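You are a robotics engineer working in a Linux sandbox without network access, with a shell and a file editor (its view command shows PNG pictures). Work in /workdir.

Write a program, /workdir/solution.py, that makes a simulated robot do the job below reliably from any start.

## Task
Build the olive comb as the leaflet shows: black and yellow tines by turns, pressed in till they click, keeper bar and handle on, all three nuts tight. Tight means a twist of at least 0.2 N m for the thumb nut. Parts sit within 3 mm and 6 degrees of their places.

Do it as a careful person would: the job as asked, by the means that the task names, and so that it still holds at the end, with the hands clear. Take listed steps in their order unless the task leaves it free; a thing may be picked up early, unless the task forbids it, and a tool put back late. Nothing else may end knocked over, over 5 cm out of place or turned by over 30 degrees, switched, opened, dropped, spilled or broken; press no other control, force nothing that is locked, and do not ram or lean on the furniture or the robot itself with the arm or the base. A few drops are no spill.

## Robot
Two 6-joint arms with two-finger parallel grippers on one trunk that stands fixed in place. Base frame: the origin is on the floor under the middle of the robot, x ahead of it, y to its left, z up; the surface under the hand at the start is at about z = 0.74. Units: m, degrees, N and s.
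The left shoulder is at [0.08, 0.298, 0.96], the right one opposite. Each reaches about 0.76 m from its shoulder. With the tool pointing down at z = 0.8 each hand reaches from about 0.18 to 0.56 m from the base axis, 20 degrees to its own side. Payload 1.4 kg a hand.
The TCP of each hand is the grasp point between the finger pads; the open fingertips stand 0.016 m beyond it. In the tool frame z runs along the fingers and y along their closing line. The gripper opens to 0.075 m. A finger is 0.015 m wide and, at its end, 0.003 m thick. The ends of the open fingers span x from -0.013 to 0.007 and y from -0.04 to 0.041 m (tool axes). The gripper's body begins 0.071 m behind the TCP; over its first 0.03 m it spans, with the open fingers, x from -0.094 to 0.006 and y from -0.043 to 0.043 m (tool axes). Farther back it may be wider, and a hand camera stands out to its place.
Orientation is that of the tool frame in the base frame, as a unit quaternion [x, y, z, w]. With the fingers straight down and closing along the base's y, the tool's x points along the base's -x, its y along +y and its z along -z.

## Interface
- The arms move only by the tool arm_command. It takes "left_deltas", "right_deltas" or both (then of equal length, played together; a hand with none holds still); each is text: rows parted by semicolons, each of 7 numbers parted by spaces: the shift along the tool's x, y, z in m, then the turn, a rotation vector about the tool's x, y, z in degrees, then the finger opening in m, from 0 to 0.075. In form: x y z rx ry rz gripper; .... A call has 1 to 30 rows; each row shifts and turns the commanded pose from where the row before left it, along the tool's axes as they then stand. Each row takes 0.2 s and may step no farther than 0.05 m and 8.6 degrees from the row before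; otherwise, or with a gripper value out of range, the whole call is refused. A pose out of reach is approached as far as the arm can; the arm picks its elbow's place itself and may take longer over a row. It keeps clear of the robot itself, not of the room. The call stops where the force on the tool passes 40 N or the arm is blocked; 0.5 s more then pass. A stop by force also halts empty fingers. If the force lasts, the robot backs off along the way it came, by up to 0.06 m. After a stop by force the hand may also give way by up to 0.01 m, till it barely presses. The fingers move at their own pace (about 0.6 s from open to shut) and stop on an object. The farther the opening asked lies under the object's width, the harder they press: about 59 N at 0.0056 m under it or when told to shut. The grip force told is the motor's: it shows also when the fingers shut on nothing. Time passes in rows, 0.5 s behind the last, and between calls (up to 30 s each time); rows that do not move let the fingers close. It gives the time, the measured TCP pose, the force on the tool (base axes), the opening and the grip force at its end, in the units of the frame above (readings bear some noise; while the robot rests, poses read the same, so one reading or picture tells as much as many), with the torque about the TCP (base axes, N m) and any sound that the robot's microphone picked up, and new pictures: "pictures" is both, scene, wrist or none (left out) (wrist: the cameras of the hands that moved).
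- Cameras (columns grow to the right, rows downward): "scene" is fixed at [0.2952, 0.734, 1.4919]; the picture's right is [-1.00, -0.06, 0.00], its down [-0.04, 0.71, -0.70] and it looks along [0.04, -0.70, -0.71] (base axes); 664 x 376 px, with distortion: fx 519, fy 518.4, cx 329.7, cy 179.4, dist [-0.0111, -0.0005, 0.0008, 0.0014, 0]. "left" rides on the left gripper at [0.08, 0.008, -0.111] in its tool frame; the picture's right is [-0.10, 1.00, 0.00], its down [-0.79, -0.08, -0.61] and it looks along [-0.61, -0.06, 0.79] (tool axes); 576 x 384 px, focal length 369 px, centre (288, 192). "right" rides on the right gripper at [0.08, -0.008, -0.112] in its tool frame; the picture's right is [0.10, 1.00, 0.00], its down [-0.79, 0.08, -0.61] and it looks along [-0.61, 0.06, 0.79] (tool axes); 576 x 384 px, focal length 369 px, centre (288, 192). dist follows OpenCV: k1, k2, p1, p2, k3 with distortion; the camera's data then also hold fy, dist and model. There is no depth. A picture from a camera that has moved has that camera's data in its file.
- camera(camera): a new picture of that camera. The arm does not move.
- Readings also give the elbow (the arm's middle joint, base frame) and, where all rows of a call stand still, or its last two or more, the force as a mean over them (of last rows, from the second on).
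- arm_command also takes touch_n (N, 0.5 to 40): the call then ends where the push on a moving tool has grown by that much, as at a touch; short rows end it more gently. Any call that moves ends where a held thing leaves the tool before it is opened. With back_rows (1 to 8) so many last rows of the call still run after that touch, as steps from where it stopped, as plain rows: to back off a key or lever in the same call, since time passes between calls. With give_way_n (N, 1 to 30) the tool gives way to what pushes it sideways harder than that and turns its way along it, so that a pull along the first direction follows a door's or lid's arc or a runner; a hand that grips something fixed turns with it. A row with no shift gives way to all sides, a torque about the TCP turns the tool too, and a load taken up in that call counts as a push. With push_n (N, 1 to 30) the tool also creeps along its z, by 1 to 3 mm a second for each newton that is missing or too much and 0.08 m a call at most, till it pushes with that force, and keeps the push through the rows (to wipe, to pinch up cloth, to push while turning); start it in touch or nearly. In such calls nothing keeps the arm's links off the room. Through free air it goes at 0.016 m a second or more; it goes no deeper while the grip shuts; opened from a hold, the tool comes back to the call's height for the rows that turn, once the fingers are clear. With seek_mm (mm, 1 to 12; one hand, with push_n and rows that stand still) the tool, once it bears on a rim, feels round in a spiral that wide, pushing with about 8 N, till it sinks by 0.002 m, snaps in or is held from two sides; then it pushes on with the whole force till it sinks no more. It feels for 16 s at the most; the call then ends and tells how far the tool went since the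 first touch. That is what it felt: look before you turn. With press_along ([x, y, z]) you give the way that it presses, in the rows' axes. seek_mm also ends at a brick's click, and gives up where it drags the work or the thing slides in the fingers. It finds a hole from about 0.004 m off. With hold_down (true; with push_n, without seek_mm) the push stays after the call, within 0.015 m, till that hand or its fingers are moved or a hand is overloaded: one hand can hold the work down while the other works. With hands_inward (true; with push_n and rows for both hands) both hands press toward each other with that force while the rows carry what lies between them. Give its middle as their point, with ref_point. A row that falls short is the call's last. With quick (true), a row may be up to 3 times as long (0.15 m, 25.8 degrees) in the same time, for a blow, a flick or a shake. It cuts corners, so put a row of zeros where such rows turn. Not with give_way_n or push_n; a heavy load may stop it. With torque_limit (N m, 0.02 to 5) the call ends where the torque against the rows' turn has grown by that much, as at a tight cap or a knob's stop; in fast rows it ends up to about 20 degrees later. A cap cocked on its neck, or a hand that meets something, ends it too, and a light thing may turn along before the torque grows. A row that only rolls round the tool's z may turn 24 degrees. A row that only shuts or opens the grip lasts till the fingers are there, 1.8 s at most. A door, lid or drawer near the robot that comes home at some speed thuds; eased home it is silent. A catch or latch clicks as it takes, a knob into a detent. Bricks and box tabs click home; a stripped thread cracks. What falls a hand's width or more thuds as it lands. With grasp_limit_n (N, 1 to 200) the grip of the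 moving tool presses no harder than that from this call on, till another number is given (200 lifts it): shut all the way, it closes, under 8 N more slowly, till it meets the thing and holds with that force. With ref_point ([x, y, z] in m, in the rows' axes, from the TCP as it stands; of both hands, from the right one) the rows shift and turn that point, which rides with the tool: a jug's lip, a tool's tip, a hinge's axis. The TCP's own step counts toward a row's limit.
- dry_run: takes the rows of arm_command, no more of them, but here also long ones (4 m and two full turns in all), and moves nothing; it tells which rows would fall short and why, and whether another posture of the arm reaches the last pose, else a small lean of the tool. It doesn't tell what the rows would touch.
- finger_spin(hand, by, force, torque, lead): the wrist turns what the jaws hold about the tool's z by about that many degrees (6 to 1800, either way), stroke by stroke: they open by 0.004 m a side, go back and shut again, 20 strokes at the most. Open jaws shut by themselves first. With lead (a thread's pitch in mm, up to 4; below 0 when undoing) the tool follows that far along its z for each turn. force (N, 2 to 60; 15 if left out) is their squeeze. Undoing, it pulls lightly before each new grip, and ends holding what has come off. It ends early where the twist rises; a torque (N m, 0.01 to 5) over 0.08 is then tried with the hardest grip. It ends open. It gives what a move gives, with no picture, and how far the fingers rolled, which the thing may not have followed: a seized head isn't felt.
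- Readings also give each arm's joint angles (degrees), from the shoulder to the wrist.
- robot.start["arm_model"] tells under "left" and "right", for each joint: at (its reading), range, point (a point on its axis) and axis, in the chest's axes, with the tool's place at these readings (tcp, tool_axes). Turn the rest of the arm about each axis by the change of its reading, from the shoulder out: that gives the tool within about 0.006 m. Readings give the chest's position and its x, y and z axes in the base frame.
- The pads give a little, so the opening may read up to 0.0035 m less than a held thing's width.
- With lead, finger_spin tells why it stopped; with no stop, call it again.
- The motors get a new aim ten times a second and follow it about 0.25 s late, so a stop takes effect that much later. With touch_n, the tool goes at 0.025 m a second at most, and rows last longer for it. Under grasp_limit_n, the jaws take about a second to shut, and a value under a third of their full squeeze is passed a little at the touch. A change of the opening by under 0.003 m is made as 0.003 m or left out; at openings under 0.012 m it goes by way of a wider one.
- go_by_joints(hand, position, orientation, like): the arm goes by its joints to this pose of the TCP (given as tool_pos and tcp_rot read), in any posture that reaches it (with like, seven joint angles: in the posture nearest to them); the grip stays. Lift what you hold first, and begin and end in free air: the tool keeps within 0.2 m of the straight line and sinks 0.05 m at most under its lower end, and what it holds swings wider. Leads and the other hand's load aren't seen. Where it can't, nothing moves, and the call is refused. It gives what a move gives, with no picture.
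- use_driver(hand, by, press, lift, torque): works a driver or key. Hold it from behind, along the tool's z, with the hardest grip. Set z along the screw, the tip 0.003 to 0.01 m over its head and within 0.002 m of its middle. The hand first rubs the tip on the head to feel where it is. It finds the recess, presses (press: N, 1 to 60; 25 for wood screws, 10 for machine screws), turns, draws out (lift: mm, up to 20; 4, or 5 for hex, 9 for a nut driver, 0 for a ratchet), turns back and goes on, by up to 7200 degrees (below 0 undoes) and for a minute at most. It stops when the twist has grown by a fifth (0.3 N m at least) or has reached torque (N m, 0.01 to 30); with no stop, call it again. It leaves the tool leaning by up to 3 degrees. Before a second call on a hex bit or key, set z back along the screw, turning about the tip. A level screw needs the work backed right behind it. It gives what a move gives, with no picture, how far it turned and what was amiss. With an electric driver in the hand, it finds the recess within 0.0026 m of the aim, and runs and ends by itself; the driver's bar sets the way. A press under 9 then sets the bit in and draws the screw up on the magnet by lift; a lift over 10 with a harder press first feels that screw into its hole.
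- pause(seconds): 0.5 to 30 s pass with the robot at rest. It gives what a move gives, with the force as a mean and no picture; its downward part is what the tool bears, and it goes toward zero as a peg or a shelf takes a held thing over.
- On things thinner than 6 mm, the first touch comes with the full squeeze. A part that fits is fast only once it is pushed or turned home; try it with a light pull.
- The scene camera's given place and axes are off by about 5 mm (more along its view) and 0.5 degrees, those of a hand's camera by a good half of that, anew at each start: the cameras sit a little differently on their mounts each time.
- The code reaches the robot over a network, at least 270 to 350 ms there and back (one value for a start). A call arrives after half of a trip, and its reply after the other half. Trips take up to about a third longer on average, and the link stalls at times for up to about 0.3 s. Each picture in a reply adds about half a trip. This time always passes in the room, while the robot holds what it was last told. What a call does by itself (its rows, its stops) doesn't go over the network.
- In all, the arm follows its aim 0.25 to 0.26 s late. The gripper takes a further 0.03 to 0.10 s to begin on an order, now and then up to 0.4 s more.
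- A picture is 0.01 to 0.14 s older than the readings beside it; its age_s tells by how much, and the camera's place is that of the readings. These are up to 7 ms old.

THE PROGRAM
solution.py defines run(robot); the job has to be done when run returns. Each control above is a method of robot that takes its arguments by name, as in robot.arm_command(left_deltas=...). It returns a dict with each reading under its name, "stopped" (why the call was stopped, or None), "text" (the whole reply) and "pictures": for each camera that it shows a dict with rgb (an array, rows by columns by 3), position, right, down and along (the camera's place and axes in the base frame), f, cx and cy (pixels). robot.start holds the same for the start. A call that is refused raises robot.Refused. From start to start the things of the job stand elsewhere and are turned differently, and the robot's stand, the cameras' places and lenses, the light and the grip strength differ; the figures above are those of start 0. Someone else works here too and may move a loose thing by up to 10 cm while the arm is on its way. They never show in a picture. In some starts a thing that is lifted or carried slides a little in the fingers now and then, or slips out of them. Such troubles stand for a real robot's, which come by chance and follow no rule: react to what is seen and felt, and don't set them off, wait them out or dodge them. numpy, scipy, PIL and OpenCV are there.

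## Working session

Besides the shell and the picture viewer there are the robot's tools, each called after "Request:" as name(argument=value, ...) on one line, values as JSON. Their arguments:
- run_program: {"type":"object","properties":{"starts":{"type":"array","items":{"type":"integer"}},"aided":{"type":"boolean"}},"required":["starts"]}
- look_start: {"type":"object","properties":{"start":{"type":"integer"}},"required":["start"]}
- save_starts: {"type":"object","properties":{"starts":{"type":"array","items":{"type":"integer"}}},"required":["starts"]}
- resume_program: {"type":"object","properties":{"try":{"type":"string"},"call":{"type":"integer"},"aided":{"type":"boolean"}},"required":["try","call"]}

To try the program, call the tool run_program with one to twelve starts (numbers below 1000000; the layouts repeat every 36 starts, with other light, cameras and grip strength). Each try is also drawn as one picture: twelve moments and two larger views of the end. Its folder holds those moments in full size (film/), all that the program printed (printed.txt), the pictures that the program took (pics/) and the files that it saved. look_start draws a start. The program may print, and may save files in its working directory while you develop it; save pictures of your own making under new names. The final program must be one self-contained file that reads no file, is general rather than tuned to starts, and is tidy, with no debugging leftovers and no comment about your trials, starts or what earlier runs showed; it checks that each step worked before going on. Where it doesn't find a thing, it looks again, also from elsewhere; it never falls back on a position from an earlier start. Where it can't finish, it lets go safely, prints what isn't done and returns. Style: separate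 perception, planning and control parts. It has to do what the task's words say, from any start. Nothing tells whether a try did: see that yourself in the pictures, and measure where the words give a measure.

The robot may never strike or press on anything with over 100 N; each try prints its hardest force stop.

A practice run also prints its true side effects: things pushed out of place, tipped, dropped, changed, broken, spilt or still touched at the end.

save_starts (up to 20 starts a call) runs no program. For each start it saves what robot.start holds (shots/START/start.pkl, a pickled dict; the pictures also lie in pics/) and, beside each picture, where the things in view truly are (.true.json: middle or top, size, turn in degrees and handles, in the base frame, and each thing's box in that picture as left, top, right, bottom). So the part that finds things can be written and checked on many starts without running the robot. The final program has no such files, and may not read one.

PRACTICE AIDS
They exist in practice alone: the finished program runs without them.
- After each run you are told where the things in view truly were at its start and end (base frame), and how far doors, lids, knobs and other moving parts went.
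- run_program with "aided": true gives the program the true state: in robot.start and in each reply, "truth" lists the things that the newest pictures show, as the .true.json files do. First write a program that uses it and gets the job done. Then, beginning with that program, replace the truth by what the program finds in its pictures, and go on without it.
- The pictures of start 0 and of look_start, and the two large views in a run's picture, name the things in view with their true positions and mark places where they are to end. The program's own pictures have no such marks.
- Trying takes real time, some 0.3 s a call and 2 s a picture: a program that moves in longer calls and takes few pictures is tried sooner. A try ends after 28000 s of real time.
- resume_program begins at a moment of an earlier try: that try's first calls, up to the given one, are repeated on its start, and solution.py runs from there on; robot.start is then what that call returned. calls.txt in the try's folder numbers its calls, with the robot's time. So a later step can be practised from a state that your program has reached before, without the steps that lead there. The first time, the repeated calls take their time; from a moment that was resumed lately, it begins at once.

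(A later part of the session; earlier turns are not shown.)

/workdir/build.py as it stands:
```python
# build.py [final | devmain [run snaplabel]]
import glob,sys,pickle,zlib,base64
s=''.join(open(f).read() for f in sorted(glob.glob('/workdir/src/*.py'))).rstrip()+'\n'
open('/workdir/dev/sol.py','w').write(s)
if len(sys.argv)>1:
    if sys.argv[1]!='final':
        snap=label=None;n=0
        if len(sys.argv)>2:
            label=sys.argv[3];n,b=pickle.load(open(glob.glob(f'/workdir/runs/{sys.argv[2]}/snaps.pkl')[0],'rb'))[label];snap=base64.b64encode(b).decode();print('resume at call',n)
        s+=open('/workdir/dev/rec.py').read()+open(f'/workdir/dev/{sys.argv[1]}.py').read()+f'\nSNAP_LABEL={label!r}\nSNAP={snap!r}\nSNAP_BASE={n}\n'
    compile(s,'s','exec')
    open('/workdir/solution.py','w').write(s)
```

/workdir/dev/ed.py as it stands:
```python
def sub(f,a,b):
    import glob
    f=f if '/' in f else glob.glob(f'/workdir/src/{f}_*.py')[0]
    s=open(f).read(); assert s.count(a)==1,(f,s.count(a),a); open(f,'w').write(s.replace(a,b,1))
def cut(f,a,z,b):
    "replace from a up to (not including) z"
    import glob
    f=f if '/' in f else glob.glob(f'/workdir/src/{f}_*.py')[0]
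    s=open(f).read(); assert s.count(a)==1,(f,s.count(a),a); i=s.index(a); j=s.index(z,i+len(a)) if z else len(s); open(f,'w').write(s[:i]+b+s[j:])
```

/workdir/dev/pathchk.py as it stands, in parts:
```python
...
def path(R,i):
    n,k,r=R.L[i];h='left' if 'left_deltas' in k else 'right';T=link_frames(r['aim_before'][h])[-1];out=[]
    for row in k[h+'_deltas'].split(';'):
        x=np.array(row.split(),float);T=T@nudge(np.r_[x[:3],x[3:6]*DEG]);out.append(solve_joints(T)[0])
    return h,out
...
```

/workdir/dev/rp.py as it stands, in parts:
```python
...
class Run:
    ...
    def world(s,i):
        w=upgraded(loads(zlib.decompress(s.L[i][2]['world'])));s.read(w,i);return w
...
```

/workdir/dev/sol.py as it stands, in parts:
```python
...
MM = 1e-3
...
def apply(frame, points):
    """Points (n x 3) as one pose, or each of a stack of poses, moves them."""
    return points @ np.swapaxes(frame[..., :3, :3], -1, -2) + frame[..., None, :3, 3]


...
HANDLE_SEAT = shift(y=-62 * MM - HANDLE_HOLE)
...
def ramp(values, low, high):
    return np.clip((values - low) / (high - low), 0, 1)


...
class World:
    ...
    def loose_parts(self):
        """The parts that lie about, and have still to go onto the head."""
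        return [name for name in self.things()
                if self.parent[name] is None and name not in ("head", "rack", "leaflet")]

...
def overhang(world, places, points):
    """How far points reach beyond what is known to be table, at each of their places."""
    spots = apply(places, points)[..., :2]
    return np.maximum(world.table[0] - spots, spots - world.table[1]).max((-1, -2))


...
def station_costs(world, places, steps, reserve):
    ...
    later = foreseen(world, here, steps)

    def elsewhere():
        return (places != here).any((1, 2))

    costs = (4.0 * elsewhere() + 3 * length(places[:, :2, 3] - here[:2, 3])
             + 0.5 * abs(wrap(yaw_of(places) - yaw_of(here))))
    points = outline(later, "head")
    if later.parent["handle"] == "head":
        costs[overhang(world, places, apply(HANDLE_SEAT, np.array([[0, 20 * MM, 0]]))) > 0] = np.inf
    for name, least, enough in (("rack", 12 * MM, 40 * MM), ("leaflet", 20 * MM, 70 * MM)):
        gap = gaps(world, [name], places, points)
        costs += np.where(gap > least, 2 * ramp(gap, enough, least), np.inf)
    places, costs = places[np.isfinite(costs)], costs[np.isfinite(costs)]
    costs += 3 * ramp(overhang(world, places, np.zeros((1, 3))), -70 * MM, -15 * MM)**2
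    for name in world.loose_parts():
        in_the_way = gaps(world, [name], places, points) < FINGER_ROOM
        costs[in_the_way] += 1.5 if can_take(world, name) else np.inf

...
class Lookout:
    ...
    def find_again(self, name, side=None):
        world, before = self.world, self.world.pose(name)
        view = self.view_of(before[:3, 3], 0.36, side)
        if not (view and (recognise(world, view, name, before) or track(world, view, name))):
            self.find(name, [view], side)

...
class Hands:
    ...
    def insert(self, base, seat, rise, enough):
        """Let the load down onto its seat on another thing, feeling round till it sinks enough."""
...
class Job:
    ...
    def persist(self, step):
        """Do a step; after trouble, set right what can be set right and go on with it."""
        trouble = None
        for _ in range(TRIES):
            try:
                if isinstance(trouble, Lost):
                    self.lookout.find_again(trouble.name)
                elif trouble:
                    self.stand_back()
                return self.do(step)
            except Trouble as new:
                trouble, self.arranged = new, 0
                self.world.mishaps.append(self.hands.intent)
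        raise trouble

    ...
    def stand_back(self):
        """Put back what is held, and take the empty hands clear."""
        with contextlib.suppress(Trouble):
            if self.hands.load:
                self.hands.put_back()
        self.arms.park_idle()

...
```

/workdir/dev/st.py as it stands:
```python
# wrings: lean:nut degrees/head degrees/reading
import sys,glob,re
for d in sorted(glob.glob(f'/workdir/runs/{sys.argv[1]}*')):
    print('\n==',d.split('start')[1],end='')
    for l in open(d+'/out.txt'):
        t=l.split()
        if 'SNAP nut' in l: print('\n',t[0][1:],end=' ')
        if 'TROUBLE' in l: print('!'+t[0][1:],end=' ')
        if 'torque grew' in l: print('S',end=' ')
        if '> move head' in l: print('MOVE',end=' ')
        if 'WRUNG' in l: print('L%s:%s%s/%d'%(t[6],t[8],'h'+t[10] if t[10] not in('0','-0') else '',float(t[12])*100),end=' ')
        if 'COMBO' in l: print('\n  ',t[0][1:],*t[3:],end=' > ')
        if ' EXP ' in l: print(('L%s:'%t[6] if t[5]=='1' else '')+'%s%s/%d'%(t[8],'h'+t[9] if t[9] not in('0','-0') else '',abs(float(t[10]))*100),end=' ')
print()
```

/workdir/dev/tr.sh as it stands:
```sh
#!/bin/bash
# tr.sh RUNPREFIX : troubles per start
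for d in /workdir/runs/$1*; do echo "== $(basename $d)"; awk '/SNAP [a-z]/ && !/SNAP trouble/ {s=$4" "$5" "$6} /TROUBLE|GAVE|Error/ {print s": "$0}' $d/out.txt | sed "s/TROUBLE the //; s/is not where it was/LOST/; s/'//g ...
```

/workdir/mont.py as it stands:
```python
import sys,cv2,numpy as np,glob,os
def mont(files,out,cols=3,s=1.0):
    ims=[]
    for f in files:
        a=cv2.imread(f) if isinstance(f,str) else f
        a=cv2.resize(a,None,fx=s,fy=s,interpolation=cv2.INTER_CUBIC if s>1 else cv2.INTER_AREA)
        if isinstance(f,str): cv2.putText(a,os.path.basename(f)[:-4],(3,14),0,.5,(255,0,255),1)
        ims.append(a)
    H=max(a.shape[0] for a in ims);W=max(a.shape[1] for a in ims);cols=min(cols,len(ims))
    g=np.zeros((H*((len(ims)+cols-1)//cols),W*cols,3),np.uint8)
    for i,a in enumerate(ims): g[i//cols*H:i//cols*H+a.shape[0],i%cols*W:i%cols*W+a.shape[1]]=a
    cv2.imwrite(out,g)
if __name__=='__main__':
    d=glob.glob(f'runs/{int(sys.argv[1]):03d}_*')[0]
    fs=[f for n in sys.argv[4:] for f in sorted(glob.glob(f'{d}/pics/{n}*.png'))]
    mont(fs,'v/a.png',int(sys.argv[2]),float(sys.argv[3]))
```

```bash
cd /workdir && export OMP_NUM_THREADS=1 && python - <<'E'
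import sys; sys.path.insert(0,'dev')
from ed import *
sub('e','''    if later.parent["handle"] == "head":
        costs[overhang(world, places, apply(HANDLE_SEAT, np.array([[0, 20 * MM, 0]]))) > 0] = np.inf
''','''    if later.parent["handle"] == "head":        # without its nut, it tips over the table's edge
        beyond = overhang(world, places, HANDLE_SEAT[None, :3, 3])
        costs += np.where(beyond < 15 * MM, 12 * ramp(beyond, -15 * MM, 15 * MM), np.inf)
''')
sub('g','''                elif trouble:
                    self.stand_back()
''','''                elif trouble:
                    self.stand_back()
                    for name in ("head", *self.world.loose_parts()):
                        self.lookout.find_again(name)
''')
E
python build.py; (python dev/t_plan.py "range(0,18)" v/a.png > /tmp/p0.txt 2>&1 &  python dev/t_plan.py "range(18,36)" v/b.png > /tmp/p1.txt 2>&1; wait); cat /tmp/p0.txt /tmp/p1.txt
```

```text
 0 <16> [n] [n] [HL1 0.44,0.07,-100] nR0{70}/r0:60+15 nL0{79}/l0:90+15 hR10{27}/l30+46 26s
 1 <16> [HR1 0.41,0.00,-59] nR30{79}/r0:90+15 nR30{97}/l10:60+15 hR10{39}/r30+46 23s
 2 <16> [h] [HR66 0.43,-0.03,-69] nR30{79}/r0:90+15 nR20{97}/l10:60+15 hR10{34}/r30+46 25s
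 3 <16> [h] [HR5 0.43,-0.05,-59] nR30{79}/r0:90+15 nR10{101}/l30:90+15 hR10{39}/r30+46 16s
 4 <14> [b] [n] [n] [HR2 0.41,0.09,-69] nR0{78}/r0:60+15 nL0{103}/l10:90+15 <2> [HR3 0.47,-0.41,-50] hR10{30}/r0:90+58 39s
 5 <16> [n] [HL65 0.42,0.04,-90] nR0{103}/r10:90+15 nL30{103}/l10:90+15 hR0{39}/l30:90+46 21s
 6 <14> [n] [HR47 0.44,-0.03,110] nR20{97}/l10:60+15 nR0{79}/r0:90+15 <2> [n] [HR10 0.50,-0.07,-140] hR10{29}/l30+46 36s
 7 <14> [b] [n] [HL3 0.40,-0.08,-69] nR0{79}/r0:90+15 nR0{97}/l10:60+15 <2> [h] [HR3 0.48,-0.24,-30] hR10{33}/r10:90+46 40s
 8 <14> [b] [h] [n] [n] [HL5 0.46,-0.06,-100] nR0{103}/r10:90+15 nL0{82}/l0:60+15 <2> [h] [n] [HL4 0.50,-0.02,-130] hR10{31}/l30+46 44s
 9 <14> [b] [n] [n] !24 [HL64 0.43,0.03,100] nL0{103}/l10:90+15 nR0{78}/r0:60+15 <2> !23 [HL9 0.51,0.05,-50] hR10{28}/r30+46 39s
10 <14> [b] [n] [HL4 0.46,-0.06,-100] nR0{103}/r10:90+15 nR30{82}/l0:60+15 <2> [h] [HL4 0.52,-0.00,-120] hR10{35}/l30+46 33s
11 <16> [b] [HR1 0.43,-0.04,-80] nR0{79}/r0:90+15 nR20{70}/l0:60+15 hR10{39}/r30:90+46 25s
12 <14> [n] [HR61 0.42,-0.04,110] nR0{97}/l10:60+15 nR30{79}/r0:90+15 <2> [HR10 0.46,-0.06,40] hR10{34}/r10:90+58 38s
13 <16> [n] [HR2 0.45,0.00,-100] nR0{70}/r0:60+15 nL0{79}/l0:90+15 hR10{38}/l30:90+46 26s
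14 <14> !11 [n] [n] [HR4 0.55,-0.16,0] [HR9 0.46,-0.20,110] nR0{101}/l30:90+15 nR0{78}/r0+15 <2> [h] [HR9 0.54,-0.32,-30] hR10{32}/r0:90+58 46s
15 [SLIDE nut 1 0.026000000000000002 0.075 [-0.06 -0.01]] <16> [n] [HL13 0.44,0.05,0] [HR2 0.43,-0.02,-59] nR20{57}/r10:90+15 nR20{97}/l10:60+15 hR10{39}/r30+46 22s
16 <16> [HR27 0.41,-0.01,-59] nR0{79}/r0:90+15 nR20{97}/l10:60+15 hR10{39}/r30+46 25s
17 <16> [h] [HL2 0.40,-0.07,-109] nR0{70}/r0:60+15 nR30{79}/l0:90+15 hR0{39}/l30:90+46 24s
18 [CLEAR nut 1] [SLIDE handle 0.004 0 [-0.05 -0.04]] <11> [HL48 0.54,0.36,150] <5> [b] [h] [n] [n] [HL10 0.55,0.42,0] [HL30 0.52,-0.16,-80] nR0{92}/r10:90+32 nR30{101}/l30:60+15 hR0{39}/r30+46 48s
19 <16> [n] [HL2 0.44,0.06,-100] nR0{70}/r0:60+15 nL0{79}/l0:90+15 hR10{39}/l30:90+46 22s
20 <16> [h] [n] [HR5 0.48,-0.01,-90] nR20{78}/r0:60+15 nL0{82}/l0:60+15 hR10{32}/r30:90+46 20s
21 <16> [n] [HL4 0.47,-0.00,-100] nR20{95}/r10:90+15 nL0{79}/l0:90+15 hR10{39}/l30:90+46 20s
22 <16> [b] [h] [HR5 0.46,0.02,-69] nR20{56}/r10:60+15 nR30{70}/l0:60+15 hR10{32}/r30+46 20s
23 <14> [b] [h] [n] [HR62 0.45,-0.11,110] nR0{97}/l10:60+15 nR30{79}/r0:90+15 <2> [n] !25 [HR9 0.51,-0.09,-140] hR10{39}/l30:90+46 40s
24 [SLIDE handle 0.026000000000000002 0 [-0.04 -0.01]] [SLIDE nut 3 0.026000000000000002 0.075 [-0.05  0.04]] <14> [n] [HR47 0.43,-0.04,110] nR30{97}/l10:60+15 nR0{79}/r0:90+15 <2> [n] !9 [HR9 0.49,-0.36,-40] !h:23/139 hR10{30}/r0:90+58 42s
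25 <16> [n] [HL1 0.42,-0.01,-109] nR0{97}/r10:60+15 nL0{79}/l0:90+15 hR10{28}/l30+46 24s
26 <16> [b] [n] [n] [HL3 0.48,0.07,-100] nR0{70}/r0:60+15 nL0{79}/l0:90+15 hR10{30}/l30+46 21s
27 <16> [b] [n] [HL1 0.43,0.06,-100] nR0{70}/r0:60+15 nL0{79}/l0:90+15 hL10{39}/l30:90+46 27s
28 <16> [n] [n] [HR3 0.45,0.00,-100] nR0{82}/r0:60+15 nL0{79}/l0:90+15 hR10{37}/l30:90+46 26s
29 <16> [h] [n] [HL3 0.45,0.07,-100] nR30{70}/r0:60+15 nL0{79}/l0:90+15 hR10{28}/l30+46 25s
30 <14> [h] [n] [HR5 0.43,-0.02,-69] nR30{79}/r0:90+15 nR20{97}/l10:60+15 <2> [n] [HR4 0.49,-0.16,-19] hR10{32}/r10:90+46 41s
31 [SLIDE handle 0.026000000000000002 0 [-0.03 -0.03]] <16> [b] [n] [n] !12 [HL10 0.52,0.37,0] [HL2 0.47,-0.05,-100] nR30{103}/r10:90+15 nL0{82}/l0:60+15 hR10{36}/l30:90+46 25s
32 <14> [n] [n] !23 [HR14 0.67,-0.44,-59] [HR30 0.43,-0.06,100] nR20{70}/l0:60+15 nR0{79}/r0:90+15 <2> [HR10 0.53,-0.30,-19] hR0{32}/r0:90+58 43s
33 [SLIDE nut 2 0.026000000000000002 0.075 [-0.04 -0.01]] <16> [h] [n] [n] !6 [HL19 0.47,0.05,-100] nR0{70}/r0:60+15 nL0{79}/l0:90+15 hR10{27}/l30+46 23s
34 [SLIDE nut 2 0.026000000000000002 0.075 [-0.06 -0.02]] <16> [h] [n] [n] !5 [HL11 0.44,-0.00,-59] nR10{57}/r10:90+15 nR30{97}/l10:60+15 hR10{39}/r30+46 24s
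35 <16> [h] [n] [HL1 0.44,0.11,-109] nR0{97}/r10:60+15 nL0{79}/l0:90+15 hL10{39}/l30+46 26s
```

```bash
cd /workdir && export OMP_NUM_THREADS=1 && python build.py x4 && cd dev && timeout 500 python fake2.py 4 2>&1 | tail -3; grep -E "TROUBLE|GAVE|Error" /tmp/out.txt | head
```

```text
done
```

Request:
run_program(starts=[724,726,727,729,732,734,735,738,743,744,752,754], aided=true)

```text
start 724: the program ran to its end; ended at 2664 s after 1128 calls; force stops 0; side effects: none; picture: runs/046_start724/film.png
truly, at the start (base frame, m): comb head middle [0.552, -0.102, 0.767], turned -92.0 degrees; keeper bar middle [0.364, -0.175, 0.746], turned -99.0 degrees; comb handle middle [0.445, -0.182, 0.753], turned -7.0 degrees; long tine middle [0.434, 0.312, 0.794], turned -67.0 degrees; long tine middle [0.449, 0.278, 0.794], turned -67.0 degrees; long tine middle [0.463, 0.245, 0.794], turned -67.0 degrees; long tine middle [0.477, 0.212, 0.794], turned -67.0 degrees; long tine middle [0.491, 0.179, 0.794], turned -67.0 degrees; long tine middle [0.505, 0.146, 0.794], turned -67.0 degrees; short tine middle [0.397, 0.276, 0.783], turned -67.0 degrees; short tine middle [0.412, 0.243, 0.783], turned -67.0 degrees; short tine middle [0.426, 0.21, 0.783], turned -67.0 degrees; short tine middle [0.44, 0.177, 0.783], turned -67.0 degrees; short tine middle [0.454, 0.144, 0.783], turned -67.0 degrees; thumb nut middle [0.67, -0.32, 0.748], turned -145.0 degrees; thumb nut middle [0.551, -0.398, 0.748], turned -82.0 degrees
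truly, at the end (base frame, m): comb head middle [0.422, -0.413, 0.767], turned -51.0 degrees; keeper bar middle [0.449, -0.392, 0.774], turned -51.0 degrees; comb handle middle [0.346, -0.473, 0.753], turned -52.0 degrees; long tine middle [0.511, -0.469, 0.803], turned -125.0 degrees; long tine middle [0.486, -0.438, 0.803], turned -141.0 degrees; long tine middle [0.461, -0.407, 0.803], turned -141.0 degrees; long tine middle [0.436, -0.376, 0.803], turned -141.0 degrees; long tine middle [0.41, -0.345, 0.803], turned -81.0 degrees; long tine middle [0.385, -0.314, 0.803], turned 129.0 degrees; short tine middle [0.499, -0.453, 0.792], turned -96.0 degrees; short tine middle [0.473, -0.422, 0.792], turned -111.0 degrees; short tine middle [0.448, -0.391, 0.792], turned -35.0 degrees; short tine middle [0.423, -0.36, 0.792], turned -35.0 degrees; short tine middle [0.398, -0.329, 0.792], turned -20.0 degrees; thumb nut middle [0.538, -0.502, 0.789], turned -92.0 degrees; thumb nut middle [0.4, -0.431, 0.767], turned -139.0 degrees
done

start 726: the program ran to its end; ended at 2777 s after 1159 calls; force stops 0; side effects: none; picture: runs/046_start726/film.png
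truly, at the start (base frame, m): comb head middle [0.597, 0.018, 0.767], turned -175.0 degrees; keeper bar middle [0.396, -0.283, 0.746], turned -90.0 degrees; comb handle middle [0.508, -0.283, 0.753], turned -135.0 degrees; long tine middle [0.526, 0.341, 0.794], turned -112.0 degrees; long tine middle [0.513, 0.307, 0.794], turned -112.0 degrees; long tine middle [0.499, 0.274, 0.794], turned -112.0 degrees; long tine middle [0.486, 0.24, 0.794], turned -112.0 degrees; long tine middle [0.473, 0.207, 0.794], turned -112.0 degrees; long tine middle [0.46, 0.173, 0.794], turned -112.0 degrees; short tine middle [0.475, 0.342, 0.783], turned -112.0 degrees; short tine middle [0.461, 0.308, 0.783], turned -112.0 degrees; short tine middle [0.448, 0.275, 0.783], turned -112.0 degrees; short tine middle [0.435, 0.241, 0.783], turned -112.0 degrees; short tine middle [0.422, 0.208, 0.783], turned -112.0 degrees; thumb nut middle [0.55, -0.078, 0.748], turned 99.0 degrees; thumb nut middle [0.732, -0.316, 0.748], turned 3.0 degrees
truly, at the end (base frame, m): comb head middle [0.482, -0.053, 0.767], turned -66.0 degrees; keeper bar middle [0.513, -0.039, 0.774], turned 113.0 degrees; comb handle middle [0.395, -0.093, 0.753], turned -65.0 degrees; long tine middle [0.553, -0.131, 0.803], turned 144.0 degrees; long tine middle [0.537, -0.094, 0.803], turned 9.0 degrees; long tine middle [0.522, -0.057, 0.803], turned 9.0 degrees; long tine middle [0.506, -0.021, 0.803], turned 9.0 degrees; long tine middle [0.49, 0.016, 0.803], turned 9.0 degrees; long tine middle [0.474, 0.053, 0.803], turned 8.0 degrees; short tine middle [0.498, -0.002, 0.792], turned 38.0 degrees; short tine middle [0.482, 0.034, 0.792], turned 53.0 degrees; thumb nut middle [0.571, -0.17, 0.789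], turned 151.0 degrees; thumb nut middle [0.457, -0.064, 0.767], turned 77.0 degrees; thumb nut middle [0.456, 0.092, 0.789], turned -160.0 degrees; tine board middle [0.469, 0.267, 0.748], turned -112.0 degrees
done

start 727: the program ran to its end; ended at 2605 s after 1080 calls; force stops 0; side effects: none; picture: runs/046_start727/film.png
truly, at the start (base frame, m): comb head middle [0.599, 0.145, 0.767], turned -101.0 degrees; keeper bar middle [0.341, -0.208, 0.746], turned 88.0 degrees; comb handle middle [0.483, -0.06, 0.753], turned 179.0 degrees; long tine middle [0.467, 0.301, 0.794], turned -89.0 degrees; long tine middle [0.468, 0.265, 0.794], turned -89.0 degrees; long tine middle [0.468, 0.229, 0.794], turned -89.0 degrees; long tine middle [0.469, 0.193, 0.794], turned -89.0 degrees; long tine middle [0.47, 0.157, 0.794], turned -89.0 degrees; long tine middle [0.471, 0.121, 0.794], turned -89.0 degrees; short tine middle [0.419, 0.282, 0.783], turned -89.0 degrees; short tine middle [0.42, 0.246, 0.783], turned -89.0 degrees; short tine middle [0.421, 0.21, 0.783], turned -89.0 degrees; short tine middle [0.422, 0.174, 0.783], turned -89.0 degrees; short tine middle [0.422, 0.138, 0.783], turned -89.0 degrees; thumb nut middle [0.477, -0.218, 0.748], turned 50.0 degrees; thumb nut middle [0.551, -0.291, 0.748], turned 102.0 degrees
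truly, at the end (base frame, m): comb head middle [0.472, -0.39, 0.767], turned -45.0 degrees; keeper bar middle [0.497, -0.365, 0.774], turned 135.0 degrees; comb handle middle [0.405, -0.458, 0.753], turned -45.0 degrees; long tine middle [0.567, -0.436, 0.803], turned -45.0 degrees; long tine middle [0.539, -0.408, 0.803], turned -134.0 degrees; long tine middle [0.51, -0.38, 0.803], turned -135.0 degrees; long tine middle [0.454, -0.323, 0.803], turned -134.0 degrees; long tine middle [0.425, -0.295, 0.803], turned 75.0 degrees; short tine middle [0.553, -0.422, 0.792], turned -105.0 degrees; short tine middle [0.524, -0.394, 0.792], turned -105.0 degrees; short tine middle [0.496, -0.366, 0.792], turned -60.0 degrees; thumb nut middle [0.597, -0.467, 0.789], turned -68.0 degrees; thumb nut middle [0.452, -0.409, 0.767], turned 12.0 degrees; thumb nut middle [0.395, -0.264, 0.789], turned 129.0 degrees
done

start 729: the program ran to its end; ended at 2465 s after 1036 calls; force stops 0; side effects: none; picture: runs/046_start729/film.png
truly, at the start (base frame, m): comb head middle [0.687, 0.165, 0.767], turned 90.0 degrees; keeper bar middle [0.434, -0.16, 0.746], turned -89.0 degrees; comb handle middle [0.545, -0.245, 0.753], turned 178.0 degrees; long tine middle [0.463, 0.341, 0.794], turned -55.0 degrees; long tine middle [0.484, 0.312, 0.794], turned -55.0 degrees; long tine middle [0.505, 0.282, 0.794], turned -55.0 degrees; long tine middle [0.525, 0.253, 0.794], turned -55.0 degrees; long tine middle [0.546, 0.224, 0.794], turned -55.0 degrees; long tine middle [0.567, 0.194, 0.794], turned -55.0 degrees; short tine middle [0.434, 0.299, 0.783], turned -55.0 degrees; short tine middle [0.455, 0.269, 0.783], turned -55.0 degrees; short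 tine middle [0.476, 0.24, 0.783], turned -55.0 degrees; short tine middle [0.497, 0.211, 0.783], turned -55.0 degrees; short tine middle [0.517, 0.181, 0.783], turned -55.0 degrees; thumb nut middle [0.672, -0.217, 0.748], turned -94.0 degrees; thumb nut middle [0.604, -0.169, 0.748], turned 55.0 degrees
truly, at the end (base frame, m): comb head middle [0.497, 0.035, 0.767], turned -43.0 degrees; keeper bar middle [0.52, 0.058, 0.774], turned 137.0 degrees; comb handle middle [0.431, -0.035, 0.753], turned -43.0 degrees; long tine middle [0.593, -0.009, 0.803], turned -118.0 degrees; long tine middle [0.564, 0.018, 0.803], turned 47.0 degrees; long tine middle [0.535, 0.046, 0.803], turned 47.0 degrees; long tine middle [0.506, 0.073, 0.803], turned 47.0 degrees; long tine middle [0.476, 0.1, 0.803], turned 47.0 degrees; long tine middle [0.447, 0.128, 0.803], turned 106.0 degrees; short tine middle [0.578, 0.004, 0.792], turned 137.0 degrees; short tine middle [0.549, 0.032, 0.792], turned -178.0 degrees; short tine middle [0.52, 0.059, 0.792], turned 167.0 degrees; short tine middle [0.491, 0.087, 0.792], turned 167.0 degrees; short tine middle [0.462, 0.114, 0.792], turned 167.0 degrees; thumb nut middle [0.478, 0.014, 0.767], turned -113.0 degrees; thumb nut middle [0.624, -0.039, 0.789], turned -71.0 degrees
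done

start 732: the program ran to its end; ended at 2604 s after 1129 calls; force stops 0; side effects: none; picture: runs/046_start732/film.png
truly, at the start (base frame, m): comb head middle [0.659, -0.1, 0.767], turned 78.0 degrees; keeper bar middle [0.414, -0.281, 0.746], turned -83.0 degrees; comb handle middle [0.488, -0.362, 0.753], turned 3.0 degrees; long tine middle [0.417, 0.265, 0.794], turned -61.0 degrees; long tine middle [0.435, 0.233, 0.794], turned -61.0 degrees; long tine middle [0.452, 0.202, 0.794], turned -61.0 degrees; long tine middle [0.47, 0.17, 0.794], turned -61.0 degrees; long tine middle [0.487, 0.139, 0.794], turned -61.0 degrees; long tine middle [0.505, 0.108, 0.794], turned -61.0 degrees; short tine middle [0.384, 0.225, 0.783], turned -61.0 degrees; short tine middle [0.402, 0.194, 0.783], turned -61.0 degrees; short tine middle [0.419, 0.163, 0.783], turned -61.0 degrees; short tine middle [0.437, 0.131, 0.783], turned -61.0 degrees; short tine middle [0.454, 0.1, 0.783], turned -61.0 degrees; thumb nut middle [0.656, -0.309, 0.748], turned -57.0 degrees; thumb nut middle [0.538, -0.388, 0.748], turned 157.0 degrees
truly, at the end (base frame, m): comb head middle [0.427, -0.177, 0.767], turned -48.0 degrees; keeper bar middle [0.451, -0.154, 0.774], turned -48.0 degrees; comb handle middle [0.357, -0.242, 0.753], turned -47.0 degrees; long tine middle [0.519, -0.228, 0.803], turned -107.0 degrees; long tine middle [0.492, -0.198, 0.803], turned -138.0 degrees; long tine middle [0.466, -0.169, 0.803], turned -138.0 degrees; long tine middle [0.439, -0.139, 0.803], turned -78.0 degrees; long tine middle [0.412, -0.11, 0.803], turned -78.0 degrees; long tine middle [0.385, -0.08, 0.803], turned -61.0 degrees; short tine middle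 [0.506, -0.213, 0.792], turned -79.0 degrees; short tine middle [0.479, -0.183, 0.792], turned -47.0 degrees; short tine middle [0.452, -0.154, 0.792], turned -47.0 degrees; short tine middle [0.425, -0.124, 0.792], turned -47.0 degrees; short tine middle [0.398, -0.095, 0.792], turned -32.0 degrees; thumb nut middle [0.548, -0.259, 0.789], turned -155.0 degrees; thumb nut middle [0.406, -0.196, 0.767], turned 124.0 degrees
done

start 734: the program ran to its end; ended at 2645 s after 1103 calls; force stops 0; side effects: none; picture: runs/046_start734/film.png
truly, at the start (base frame, m): comb head middle [0.649, -0.112, 0.767], turned -90.0 degrees; keeper bar middle [0.426, -0.465, 0.746], turned -96.0 degrees; comb handle middle [0.602, -0.421, 0.753], turned 24.0 degrees; long tine middle [0.496, 0.16, 0.794], turned -86.0 degrees; long tine middle [0.498, 0.124, 0.794], turned -86.0 degrees; long tine middle [0.501, 0.088, 0.794], turned -86.0 degrees; long tine middle [0.503, 0.052, 0.794], turned -86.0 degrees; long tine middle [0.505, 0.016, 0.794], turned -86.0 degrees; long tine middle [0.507, -0.02, 0.794], turned -86.0 degrees; short tine middle [0.449, 0.138, 0.783], turned -86.0 degrees; short tine middle [0.451, 0.103, 0.783], turned -86.0 degrees; short tine middle [0.454, 0.067, 0.783], turned -86.0 degrees; short tine middle [0.456, 0.031, 0.783], turned -86.0 degrees; short tine middle [0.458, -0.005, 0.783], turned -86.0 degrees; thumb nut middle [0.732, -0.407, 0.748], turned 128.0 degrees; thumb nut middle [0.693, -0.504, 0.748], turned -96.0 degrees
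truly, at the end (base frame, m): comb head middle [0.494, -0.414, 0.767], turned -41.0 degrees; keeper bar middle [0.516, -0.389, 0.774], turned 139.0 degrees; comb handle middle [0.433, -0.488, 0.753], turned -39.0 degrees; long tine middle [0.592, -0.454, 0.803], turned 80.0 degrees; long tine middle [0.561, -0.428, 0.803], turned 49.0 degrees; long tine middle [0.531, -0.401, 0.803], turned 109.0 degrees; long tine middle [0.501, -0.375, 0.803], turned 34.0 degrees; long tine middle [0.471, -0.349, 0.803], turned 34.0 degrees; long tine middle [0.44, -0.323, 0.803], turned 35.0 degrees; short tine middle [0.577, -0.441, 0.792], turned 94.0 degrees; short tine middle [0.546, -0.415, 0.792], turned 109.0 degrees; short tine middle [0.516, -0.388, 0.792], turned 94.0 degrees; short tine middle [0.486, -0.362, 0.792], turned 110.0 degrees; short tine middle [0.455, -0.336, 0.792], turned 110.0 degrees; thumb nut middle [0.624, -0.482, 0.789], turned 6.0 degrees; thumb nut middle [0.476, -0.435, 0.767], turned 170.0 degrees
done

start 735: the program ran to its end; ended at 3263 s after 1350 calls; force stops 0; side effects: none; picture: runs/046_start735/film.png
truly, at the start (base frame, m): comb head middle [0.604, 0.049, 0.767], turned 95.0 degrees; keeper bar middle [0.323, -0.201, 0.746], turned 96.0 degrees; comb handle middle [0.49, -0.28, 0.753], turned -21.0 degrees; long tine middle [0.45, 0.369, 0.794], turned -88.0 degrees; long tine middle [0.451, 0.333, 0.794], turned -88.0 degrees; long tine middle [0.452, 0.297, 0.794], turned -88.0 degrees; long tine middle [0.453, 0.261, 0.794], turned -88.0 degrees; long tine middle [0.455, 0.225, 0.794], turned -88.0 degrees; long tine middle [0.456, 0.189, 0.794], turned -88.0 degrees; short tine middle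 [0.403, 0.349, 0.783], turned -88.0 degrees; short tine middle [0.404, 0.313, 0.783], turned -88.0 degrees; short tine middle [0.405, 0.277, 0.783], turned -88.0 degrees; short tine middle [0.406, 0.242, 0.783], turned -88.0 degrees; short tine middle [0.407, 0.206, 0.783], turned -88.0 degrees; thumb nut middle [0.762, -0.229, 0.748], turned 117.0 degrees; thumb nut middle [0.582, -0.212, 0.748], turned 157.0 degrees
truly, at the end (base frame, m): comb head middle [0.417, 0.005, 0.767], turned -120.0 degrees; keeper bar middle [0.446, -0.011, 0.774], turned 60.0 degrees; comb handle middle [0.335, 0.053, 0.753], turned -120.0 degrees; long tine middle [0.397, -0.099, 0.803], turned 151.0 degrees; long tine middle [0.417, -0.064, 0.803], turned 136.0 degrees; long tine middle [0.437, -0.029, 0.803], turned -135.0 degrees; long tine middle [0.457, 0.006, 0.803], turned -120.0 degrees; long tine middle [0.476, 0.04, 0.803], turned -120.0 degrees; long tine middle [0.496, 0.075, 0.803], turned 1.0 degrees; short tine middle [0.407, -0.081, 0.792], turned -134.0 degrees; short tine middle [0.427, -0.046, 0.792], turned -135.0 degrees; short tine middle [0.447, -0.012, 0.792], turned -134.0 degrees; short tine middle [0.466, 0.023, 0.792], turned -135.0 degrees; short tine middle [0.486, 0.058, 0.792], turned -134.0 degrees; thumb nut middle [0.393, 0.019, 0.767], turned 122.0 degrees; thumb nut middle [0.375, -0.136, 0.789], turned 81.0 degrees
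done

start 738: the program ran to its end; ended at 2690 s after 1130 calls; force stops 0; side effects: none; picture: runs/046_start738/film.png
truly, at the start (base frame, m): comb head middle [0.68, 0.13, 0.767], turned 95.0 degrees; keeper bar middle [0.423, -0.311, 0.746], turned 92.0 degrees; comb handle middle [0.605, -0.188, 0.753], turned 3.0 degrees; long tine middle [0.567, 0.23, 0.794], turned -124.0 degrees; long tine middle [0.547, 0.2, 0.794], turned -124.0 degrees; long tine middle [0.528, 0.17, 0.794], turned -124.0 degrees; long tine middle [0.508, 0.14, 0.794], turned -124.0 degrees; long tine middle [0.488, 0.11, 0.794], turned -124.0 degrees; long tine middle [0.468, 0.08, 0.794], turned -124.0 degrees; short tine middle [0.517, 0.241, 0.783], turned -124.0 degrees; short tine middle [0.498, 0.211, 0.783], turned -124.0 degrees; short tine middle [0.478, 0.181, 0.783], turned -124.0 degrees; short tine middle [0.458, 0.151, 0.783], turned -124.0 degrees; short tine middle [0.438, 0.121, 0.783], turned -124.0 degrees; thumb nut middle [0.532, -0.193, 0.748], turned -74.0 degrees; thumb nut middle [0.714, -0.31, 0.748], turned -15.0 degrees
truly, at the end (base frame, m): comb head middle [0.493, -0.187, 0.767], turned -43.0 degrees; keeper bar middle [0.517, -0.162, 0.774], turned -43.0 degrees; comb handle middle [0.429, -0.257, 0.753], turned -43.0 degrees; long tine middle [0.502, -0.149, 0.803], turned -163.0 degrees; long tine middle [0.443, -0.094, 0.803], turned -133.0 degrees; long tine middle [0.472, -0.121, 0.803], turned -133.0 degrees; long tine middle [0.531, -0.176, 0.803], turned -133.0 degrees; long tine middle [0.56, -0.203, 0.803], turned -133.0 degrees; long tine middle [0.589, -0.231, 0.803], turned 152.0 degrees; short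 tine middle [0.487, -0.135, 0.792], turned -133.0 degrees; short tine middle [0.458, -0.108, 0.792], turned -88.0 degrees; short tine middle [0.516, -0.162, 0.792], turned -74.0 degrees; short tine middle [0.545, -0.19, 0.792], turned -73.0 degrees; short tine middle [0.575, -0.217, 0.792], turned -118.0 degrees; thumb nut middle [0.621, -0.26, 0.789], turned 169.0 degrees; thumb nut middle [0.474, -0.208, 0.767], turned -51.0 degrees
done

start 743: the program ran to its end; ended at 2701 s after 967 calls; force stops 0; side effects: none; picture: runs/046_start743/film.png
truly, at the start (base frame, m): comb head middle [0.641, -0.003, 0.767], turned 93.0 degrees; keeper bar middle [0.461, -0.255, 0.746], turned -92.0 degrees; comb handle middle [0.534, -0.274, 0.753], turned 6.0 degrees; long tine middle [0.466, 0.276, 0.794], turned -77.0 degrees; long tine middle [0.474, 0.241, 0.794], turned -77.0 degrees; long tine middle [0.482, 0.206, 0.794], turned -77.0 degrees; long tine middle [0.49, 0.171, 0.794], turned -77.0 degrees; long tine middle [0.498, 0.136, 0.794], turned -77.0 degrees; long tine middle [0.506, 0.101, 0.794], turned -77.0 degrees; short tine middle [0.423, 0.248, 0.783], turned -77.0 degrees; short tine middle [0.431, 0.213, 0.783], turned -77.0 degrees; short tine middle [0.439, 0.178, 0.783], turned -77.0 degrees; short tine middle [0.447, 0.143, 0.783], turned -77.0 degrees; short tine middle [0.456, 0.108, 0.783], turned -77.0 degrees; thumb nut middle [0.68, -0.233, 0.748], turned 49.0 degrees; thumb nut middle [0.645, -0.293, 0.748], turned -92.0 degrees
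truly, at the end (base frame, m): comb head middle [0.463, -0.117, 0.776], turned 147.0 degrees; keeper bar middle [0.444, -0.144, 0.786], turned -33.0 degrees; comb handle middle [0.534, -0.274, 0.753], turned 6.0 degrees; long tine middle [0.36, -0.087, 0.804], turned 42.0 degrees; long tine middle [0.393, -0.109, 0.808], turned -123.0 degrees; long tine middle [0.426, -0.13, 0.812], turned -124.0 degrees; long tine middle [0.459, -0.152, 0.816], turned -63.0 degrees; long tine middle [0.493, -0.174, 0.82], turned -65.0 degrees; long tine middle [0.526, -0.196, 0.824], turned -48.0 degrees; short tine middle [0.377, -0.099, 0.795], turned -63.0 degrees; short tine middle [0.41, -0.121, 0.799], turned -94.0 degrees; short tine middle [0.443, -0.143, 0.803], turned -94.0 degrees; short tine middle [0.477, -0.164, 0.807], turned -49.0 degrees; short tine middle [0.51, -0.186, 0.811], turned -64.0 degrees; thumb nut middle [0.324, -0.065, 0.785], turned -17.0 degrees; thumb nut middle [0.645, -0.293, 0.748], turned -92.0 degrees
GAVE UP the head is not where it was

start 744: the program ran to its end; ended at 2803 s after 1137 calls; force stops 0; side effects: none; picture: runs/046_start744/film.png
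truly, at the start (base frame, m): comb head middle [0.595, -0.034, 0.767], turned 161.0 degrees; keeper bar middle [0.446, -0.312, 0.746], turned -68.0 degrees; comb handle middle [0.613, -0.247, 0.753], turned 169.0 degrees; long tine middle [0.465, 0.303, 0.794], turned -72.0 degrees; long tine middle [0.476, 0.269, 0.794], turned -72.0 degrees; long tine middle [0.487, 0.235, 0.794], turned -72.0 degrees; long tine middle [0.498, 0.2, 0.794], turned -72.0 degrees; long tine middle [0.508, 0.166, 0.794], turned -72.0 degrees; long tine middle [0.519, 0.132, 0.794], turned -72.0 degrees; short tine middle [0.425, 0.272, 0.783], turned -72.0 degrees; short tine middle [0.435, 0.237, 0.783], turned -72.0 degrees; short tine middle [0.446, 0.203, 0.783], turned -72.0 degrees; short tine middle [0.457, 0.169, 0.783], turned -72.0 degrees; short tine middle [0.468, 0.134, 0.783], turned -72.0 degrees; thumb nut middle [0.734, -0.355, 0.748], turned 102.0 degrees; thumb nut middle [0.616, -0.381, 0.748], turned -143.0 degrees
truly, at the end (base frame, m): comb head middle [0.479, -0.419, 0.767], turned -42.0 degrees; keeper bar middle [0.501, -0.394, 0.774], turned -42.0 degrees; comb handle middle [0.417, -0.491, 0.753], turned -40.0 degrees; long tine middle [0.576, -0.461, 0.803], turned -148.0 degrees; long tine middle [0.547, -0.434, 0.803], turned 48.0 degrees; long tine middle [0.517, -0.408, 0.803], turned 48.0 degrees; long tine middle [0.487, -0.381, 0.803], turned 48.0 degrees; long tine middle [0.458, -0.354, 0.803], turned 49.0 degrees; long tine middle [0.428, -0.327, 0.803], turned 123.0 degrees; short tine middle [0.561, -0.448, 0.792], turned 93.0 degrees; short tine middle [0.532, -0.421, 0.792], turned 78.0 degrees; short tine middle [0.502, -0.394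, 0.792], turned 78.0 degrees; short tine middle [0.472, -0.367, 0.792], turned 78.0 degrees; short tine middle [0.443, -0.341, 0.792], turned 108.0 degrees; thumb nut middle [0.461, -0.44, 0.767], turned -87.0 degrees; thumb nut middle [0.608, -0.49, 0.789], turned -9.0 degrees
done

start 752: the program ran to its end; ended at 3109 s after 1273 calls; force stops 0; side effects: none; picture: runs/046_start752/film.png
truly, at the start (base frame, m): comb head middle [0.741, -0.056, 0.767], turned -87.0 degrees; keeper bar middle [0.44, -0.349, 0.746], turned -78.0 degrees; comb handle middle [0.568, -0.184, 0.753], turned 28.0 degrees; long tine middle [0.517, 0.247, 0.794], turned -85.0 degrees; long tine middle [0.52, 0.211, 0.794], turned -85.0 degrees; long tine middle [0.524, 0.175, 0.794], turned -85.0 degrees; long tine middle [0.527, 0.139, 0.794], turned -85.0 degrees; long tine middle [0.531, 0.103, 0.794], turned -85.0 degrees; long tine middle [0.534, 0.068, 0.794], turned -85.0 degrees; short tine middle [0.471, 0.224, 0.783], turned -85.0 degrees; short tine middle [0.474, 0.188, 0.783], turned -85.0 degrees; short tine middle [0.478, 0.153, 0.783], turned -85.0 degrees; short tine middle [0.481, 0.117, 0.783], turned -85.0 degrees; short tine middle [0.485, 0.081, 0.783], turned -85.0 degrees; thumb nut middle [0.662, -0.292, 0.748], turned -93.0 degrees; thumb nut middle [0.673, -0.422, 0.748], turned 115.0 degrees
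truly, at the end (base frame, m): comb head middle [0.485, -0.364, 0.767], turned -40.0 degrees; keeper bar middle [0.506, -0.338, 0.774], turned -40.0 degrees; comb handle middle [0.422, -0.436, 0.753], turned -41.0 degrees; long tine middle [0.583, -0.401, 0.803], turned 170.0 degrees; long tine middle [0.552, -0.376, 0.803], turned 51.0 degrees; long tine middle [0.522, -0.35, 0.803], turned 50.0 degrees; long tine middle [0.491, -0.325, 0.803], turned 51.0 degrees; long tine middle [0.46, -0.299, 0.803], turned 124.0 degrees; long tine middle [0.43, -0.273, 0.803], turned 124.0 degrees; short tine middle [0.568, -0.389, 0.792], turned 95.0 degrees; short tine middle [0.537, -0.363, 0.792], turned 80.0 degrees; short tine middle [0.506, -0.337, 0.792], turned 80.0 degrees; short tine middle [0.476, -0.312, 0.792], turned 80.0 degrees; short tine middle [0.445, -0.286, 0.792], turned 110.0 degrees; thumb nut middle [0.616, -0.429, 0.789], turned 29.0 degrees; thumb nut middle [0.467, -0.385, 0.773], turned -176.0 degrees
GAVE UP the head is not where it was

start 754: the program ran to its end; ended at 2878 s after 1207 calls; force stops 0; side effects: none; picture: runs/046_start754/film.png
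truly, at the start (base frame, m): comb head middle [0.592, 0.082, 0.767], turned 92.0 degrees; keeper bar middle [0.345, -0.212, 0.746], turned 102.0 degrees; comb handle middle [0.461, -0.092, 0.753], turned -12.0 degrees; long tine middle [0.474, 0.373, 0.794], turned -89.0 degrees; long tine middle [0.475, 0.337, 0.794], turned -89.0 degrees; long tine middle [0.476, 0.301, 0.794], turned -89.0 degrees; long tine middle [0.477, 0.265, 0.794], turned -89.0 degrees; long tine middle [0.478, 0.229, 0.794], turned -89.0 degrees; long tine middle [0.478, 0.193, 0.794], turned -89.0 degrees; short tine middle [0.427, 0.354, 0.783], turned -89.0 degrees; short tine middle [0.428, 0.318, 0.783], turned -89.0 degrees; short tine middle [0.428, 0.282, 0.783], turned -89.0 degrees; short tine middle [0.429, 0.246, 0.783], turned -89.0 degrees; short tine middle [0.43, 0.21, 0.783], turned -89.0 degrees; thumb nut middle [0.613, -0.125, 0.748], turned 58.0 degrees; thumb nut middle [0.77, -0.214, 0.748], turned 87.0 degrees
truly, at the end (base frame, m): comb head middle [0.455, -0.029, 0.767], turned -81.0 degrees; keeper bar middle [0.489, -0.023, 0.774], turned 99.0 degrees; comb handle middle [0.361, -0.045, 0.753], turned -80.0 degrees; long tine middle [0.505, -0.122, 0.803], turned -170.0 degrees; long tine middle [0.498, -0.083, 0.803], turned 175.0 degrees; long tine middle [0.492, -0.043, 0.803], turned 174.0 degrees; long tine middle [0.486, -0.004, 0.803], turned -169.0 degrees; long tine middle [0.479, 0.036, 0.803], turned -171.0 degrees; long tine middle [0.473, 0.075, 0.803], turned 24.0 degrees; short tine middle [0.476, 0.056, 0.792], turned -141.0 degrees; thumb nut middle [0.511, -0.165, 0.789], turned -50.0 degrees; thumb nut middle [0.427, -0.033, 0.767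], turned 132.0 degrees; thumb nut middle [0.466, 0.118, 0.789], turned -113.0 degrees; tine board middle [0.451, 0.282, 0.748], turned -89.0 degrees
done
```

```bash
cd /workdir && sh dev/tr.sh 046; python dev/st.py 046
```

```text
== 046_start724
== 046_start726
== 046_start727
handle  : [833 2003] handle LOST [fit, take, reach_for, glance]
== 046_start729
== 046_start732
== 046_start734
handle  : [829 1986] nut 2 LOST [arrange, move, take, reach_for, make_sure, glance]
== 046_start735
nut 1 : [606 1439] nut 1 LOST [fit, take, reach_for, glance]
nut 1 : [773 1857] nut 1 LOST [fit, take, reach_for, make_sure, find_again, find]
nut 1 : [861 2023] nut 1 does not go onto its seat [fit, insert]
nut 2 : [1317 3164] head LOST [tighten, _wring2, wring, _aim2, aim, reach_for, make_sure, glance]
== 046_start738
== 046_start743
nut 1 : [597 1457] head LOST [arrange, move, set_down, travel, follow, play, mind_load]
nut 1 : [967 2700] GAVE UP the head LOST
== 046_start744
handle  : [835 2038] head LOST [arrange, move, take, reach_for]
handle  : [849 2078] head LOST [arrange, move, take, reach_for]
handle  : [860 2112] head LOST [arrange, move, take, reach_for]
nut 1 : [921 2270] nut 1 LOST [fit, take, reach_for]
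== 046_start752
nut 3 : [909 2122] nut 3 LOST [fit, take, reach_for]
nut 3 : [921 2156] nut 3 LOST [fit, take, reach_for]
nut 3 : [933 2192] nut 3 LOST [fit, take, reach_for]
nut 3 : [1071 2444] nut 3 does not go onto its seat [fit, insert]
nut 3 : [1125 2582] head LOST [tighten, run_down, _aim2, aim, reach_for]
nut 3 : [1141 2647] head LOST [tighten, run_down, _aim2, aim, reach_for]
nut 3 : [1157 2713] head LOST [tighten, run_down, _aim2, aim, reach_for]
nut 3 : [1173 2774] head LOST [tighten, run_down, _aim2, aim, reach_for]
nut 3 : [1191 2839] head LOST [tighten, run_down, _aim2, aim, reach_for]
nut 3 : [1208 2905] head LOST [tighten, run_down, _aim2, aim, reach_for]
nut 3 : [1252 3028] head LOST [tighten, run_down, _aim2, aim, reach_for]
nut 3 : [1270 3094] head LOST [tighten, run_down, _aim2, aim, reach_for]
nut 3 : [1270 3094] GAVE UP the head LOST
== 046_start754

== 724MOVE 
 293 S L10:21/47 L10:26/26 L10:22/42 L10:19/47 
 580 MOVE S L10:nan/31 L10:nan/24 L10:nan/40 L10:nan/46 MOVE 
 915 S L0:26/36 L0:5/47 L0:2h-1/47 L0:3/49 
== 726MOVE 
 265 S L10:27/25 L10:26h-1/33 L10:24h-1/47 L10:25h-1/42 
 551 MOVE MOVE S L10:nan/22 L10:nanh-1/34 L10:nan/38 L10:nanh-1/47 
 935 S L53:28h-1/35 L53:23/45 L53:2h-2/57 L53:2/44 
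== 727MOVE 
 311 S L10:25h-1/32 L10:26/36 L10:22h-1/50 L10:23h-1/54 
 520 S L0:25/47 L0:25/34 L0:15/72 L0:24/67 MOVE !833 
 866 S L0:21/44 L0:11h-1/59 L0:18/83 L0:6h-3/83 
== 729MOVE 
 315 S L10:24/62 L10:21h-1/70 L10:8h-2/79 L10:8h-1/72 
 541 MOVE S L30:nanh-1/42 L30:nan/40 L30:nanh-1/45 L30:nanh-1/62 
 837 S L30:27/31 L30:25/59 L30:9h-1/73 L30:5h1/65 
== 732MOVE MOVE 
 307 S L10:26h1/48 L10:27/28 L10:27/37 L10:25/59 
 523 MOVE S L0:nan/24 L0:nan/27 L0:nan/46 L0:nanh-1/62 MOVE 
 856 S L10:25h-1/46 L10:21h-1/77 L10:7h-2/81 L10:3h-3/78 
== 734MOVE MOVE 
 344 S L30:28/26 L30:24h-2/38 L30:24h-1/50 L30:20h-2/68 
 613 S L0:nan/28 L0:nan/39 L0:nan/48 L0:nan/61 !829 MOVE 
 878 S L0:22/46 L0:16/67 L0:2h-1/59 L0:3/62 
== 735MOVE 
 309 S L10:27/27 L10:25h-1/28 L10:25/63 L10:22h-2/50 
 586 MOVE !606 !773 !861 MOVE S L0:nan/24 L0:nan/54 L0:nan/47 L0:nan/62 
 1134 S L30:25h-1/28 L30:18h-1/48 L30:9h-4/54 !1317 L30:15h-3/70 
== 738MOVE MOVE 
 359 S L0:27/33 L0:23h-1/43 L0:23/51 L0:11/54 
 586 MOVE S L40:nan/26 L40:nanh-1/56 L40:nan/30 L40:nan/51 
 855 S L0:21/35 L0:11h-1/50 L0:2/42 L0:2/43 
== 743MOVE 
 283 S L53:28h-1/23 L53:27/19 S L53:28h-1/27 L53:27h-1/33 L53:19h-2/32 L53:19h-1/45 
 587 MOVE !597 
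== 744MOVE 
 303 S L10:27/28 L10:22/35 L10:22h-1/45 L53:8h-1/30 
 586 S L0:nan/28 L0:nan/33 L0:nan/41 L0:nan/47 MOVE !835 MOVE !849 MOVE !860 MOVE 
 911 !921 S L0:26/37 L0:8h-1/53 L0:1/40 L0:2/48 
== 752MOVE MOVE 
 270 S L10:26h-1/32 L10:22h-1/37 L10:21h-1/39 L10:20h-1/47 
 551 MOVE MOVE S L30:nan/26 L30:nan/36 L30:nan/37 L30:nan/51 
 899 !909 !921 !933 !1071 !1125 !1141 !1157 !1173 !1191 !1208 MOVE !1252 !1270 
== 754MOVE MOVE 
 466 S L0:27h1/36 L0:26/47 L0:21/66 L0:21/69 
 695 MOVE S L0:25/41 L0:25h-1/33 L0:25h1/50 L0:21h-1/55 
 1004 S L30:23/33 L30:20/72 L30:18h-1/70 L30:2/59 
```

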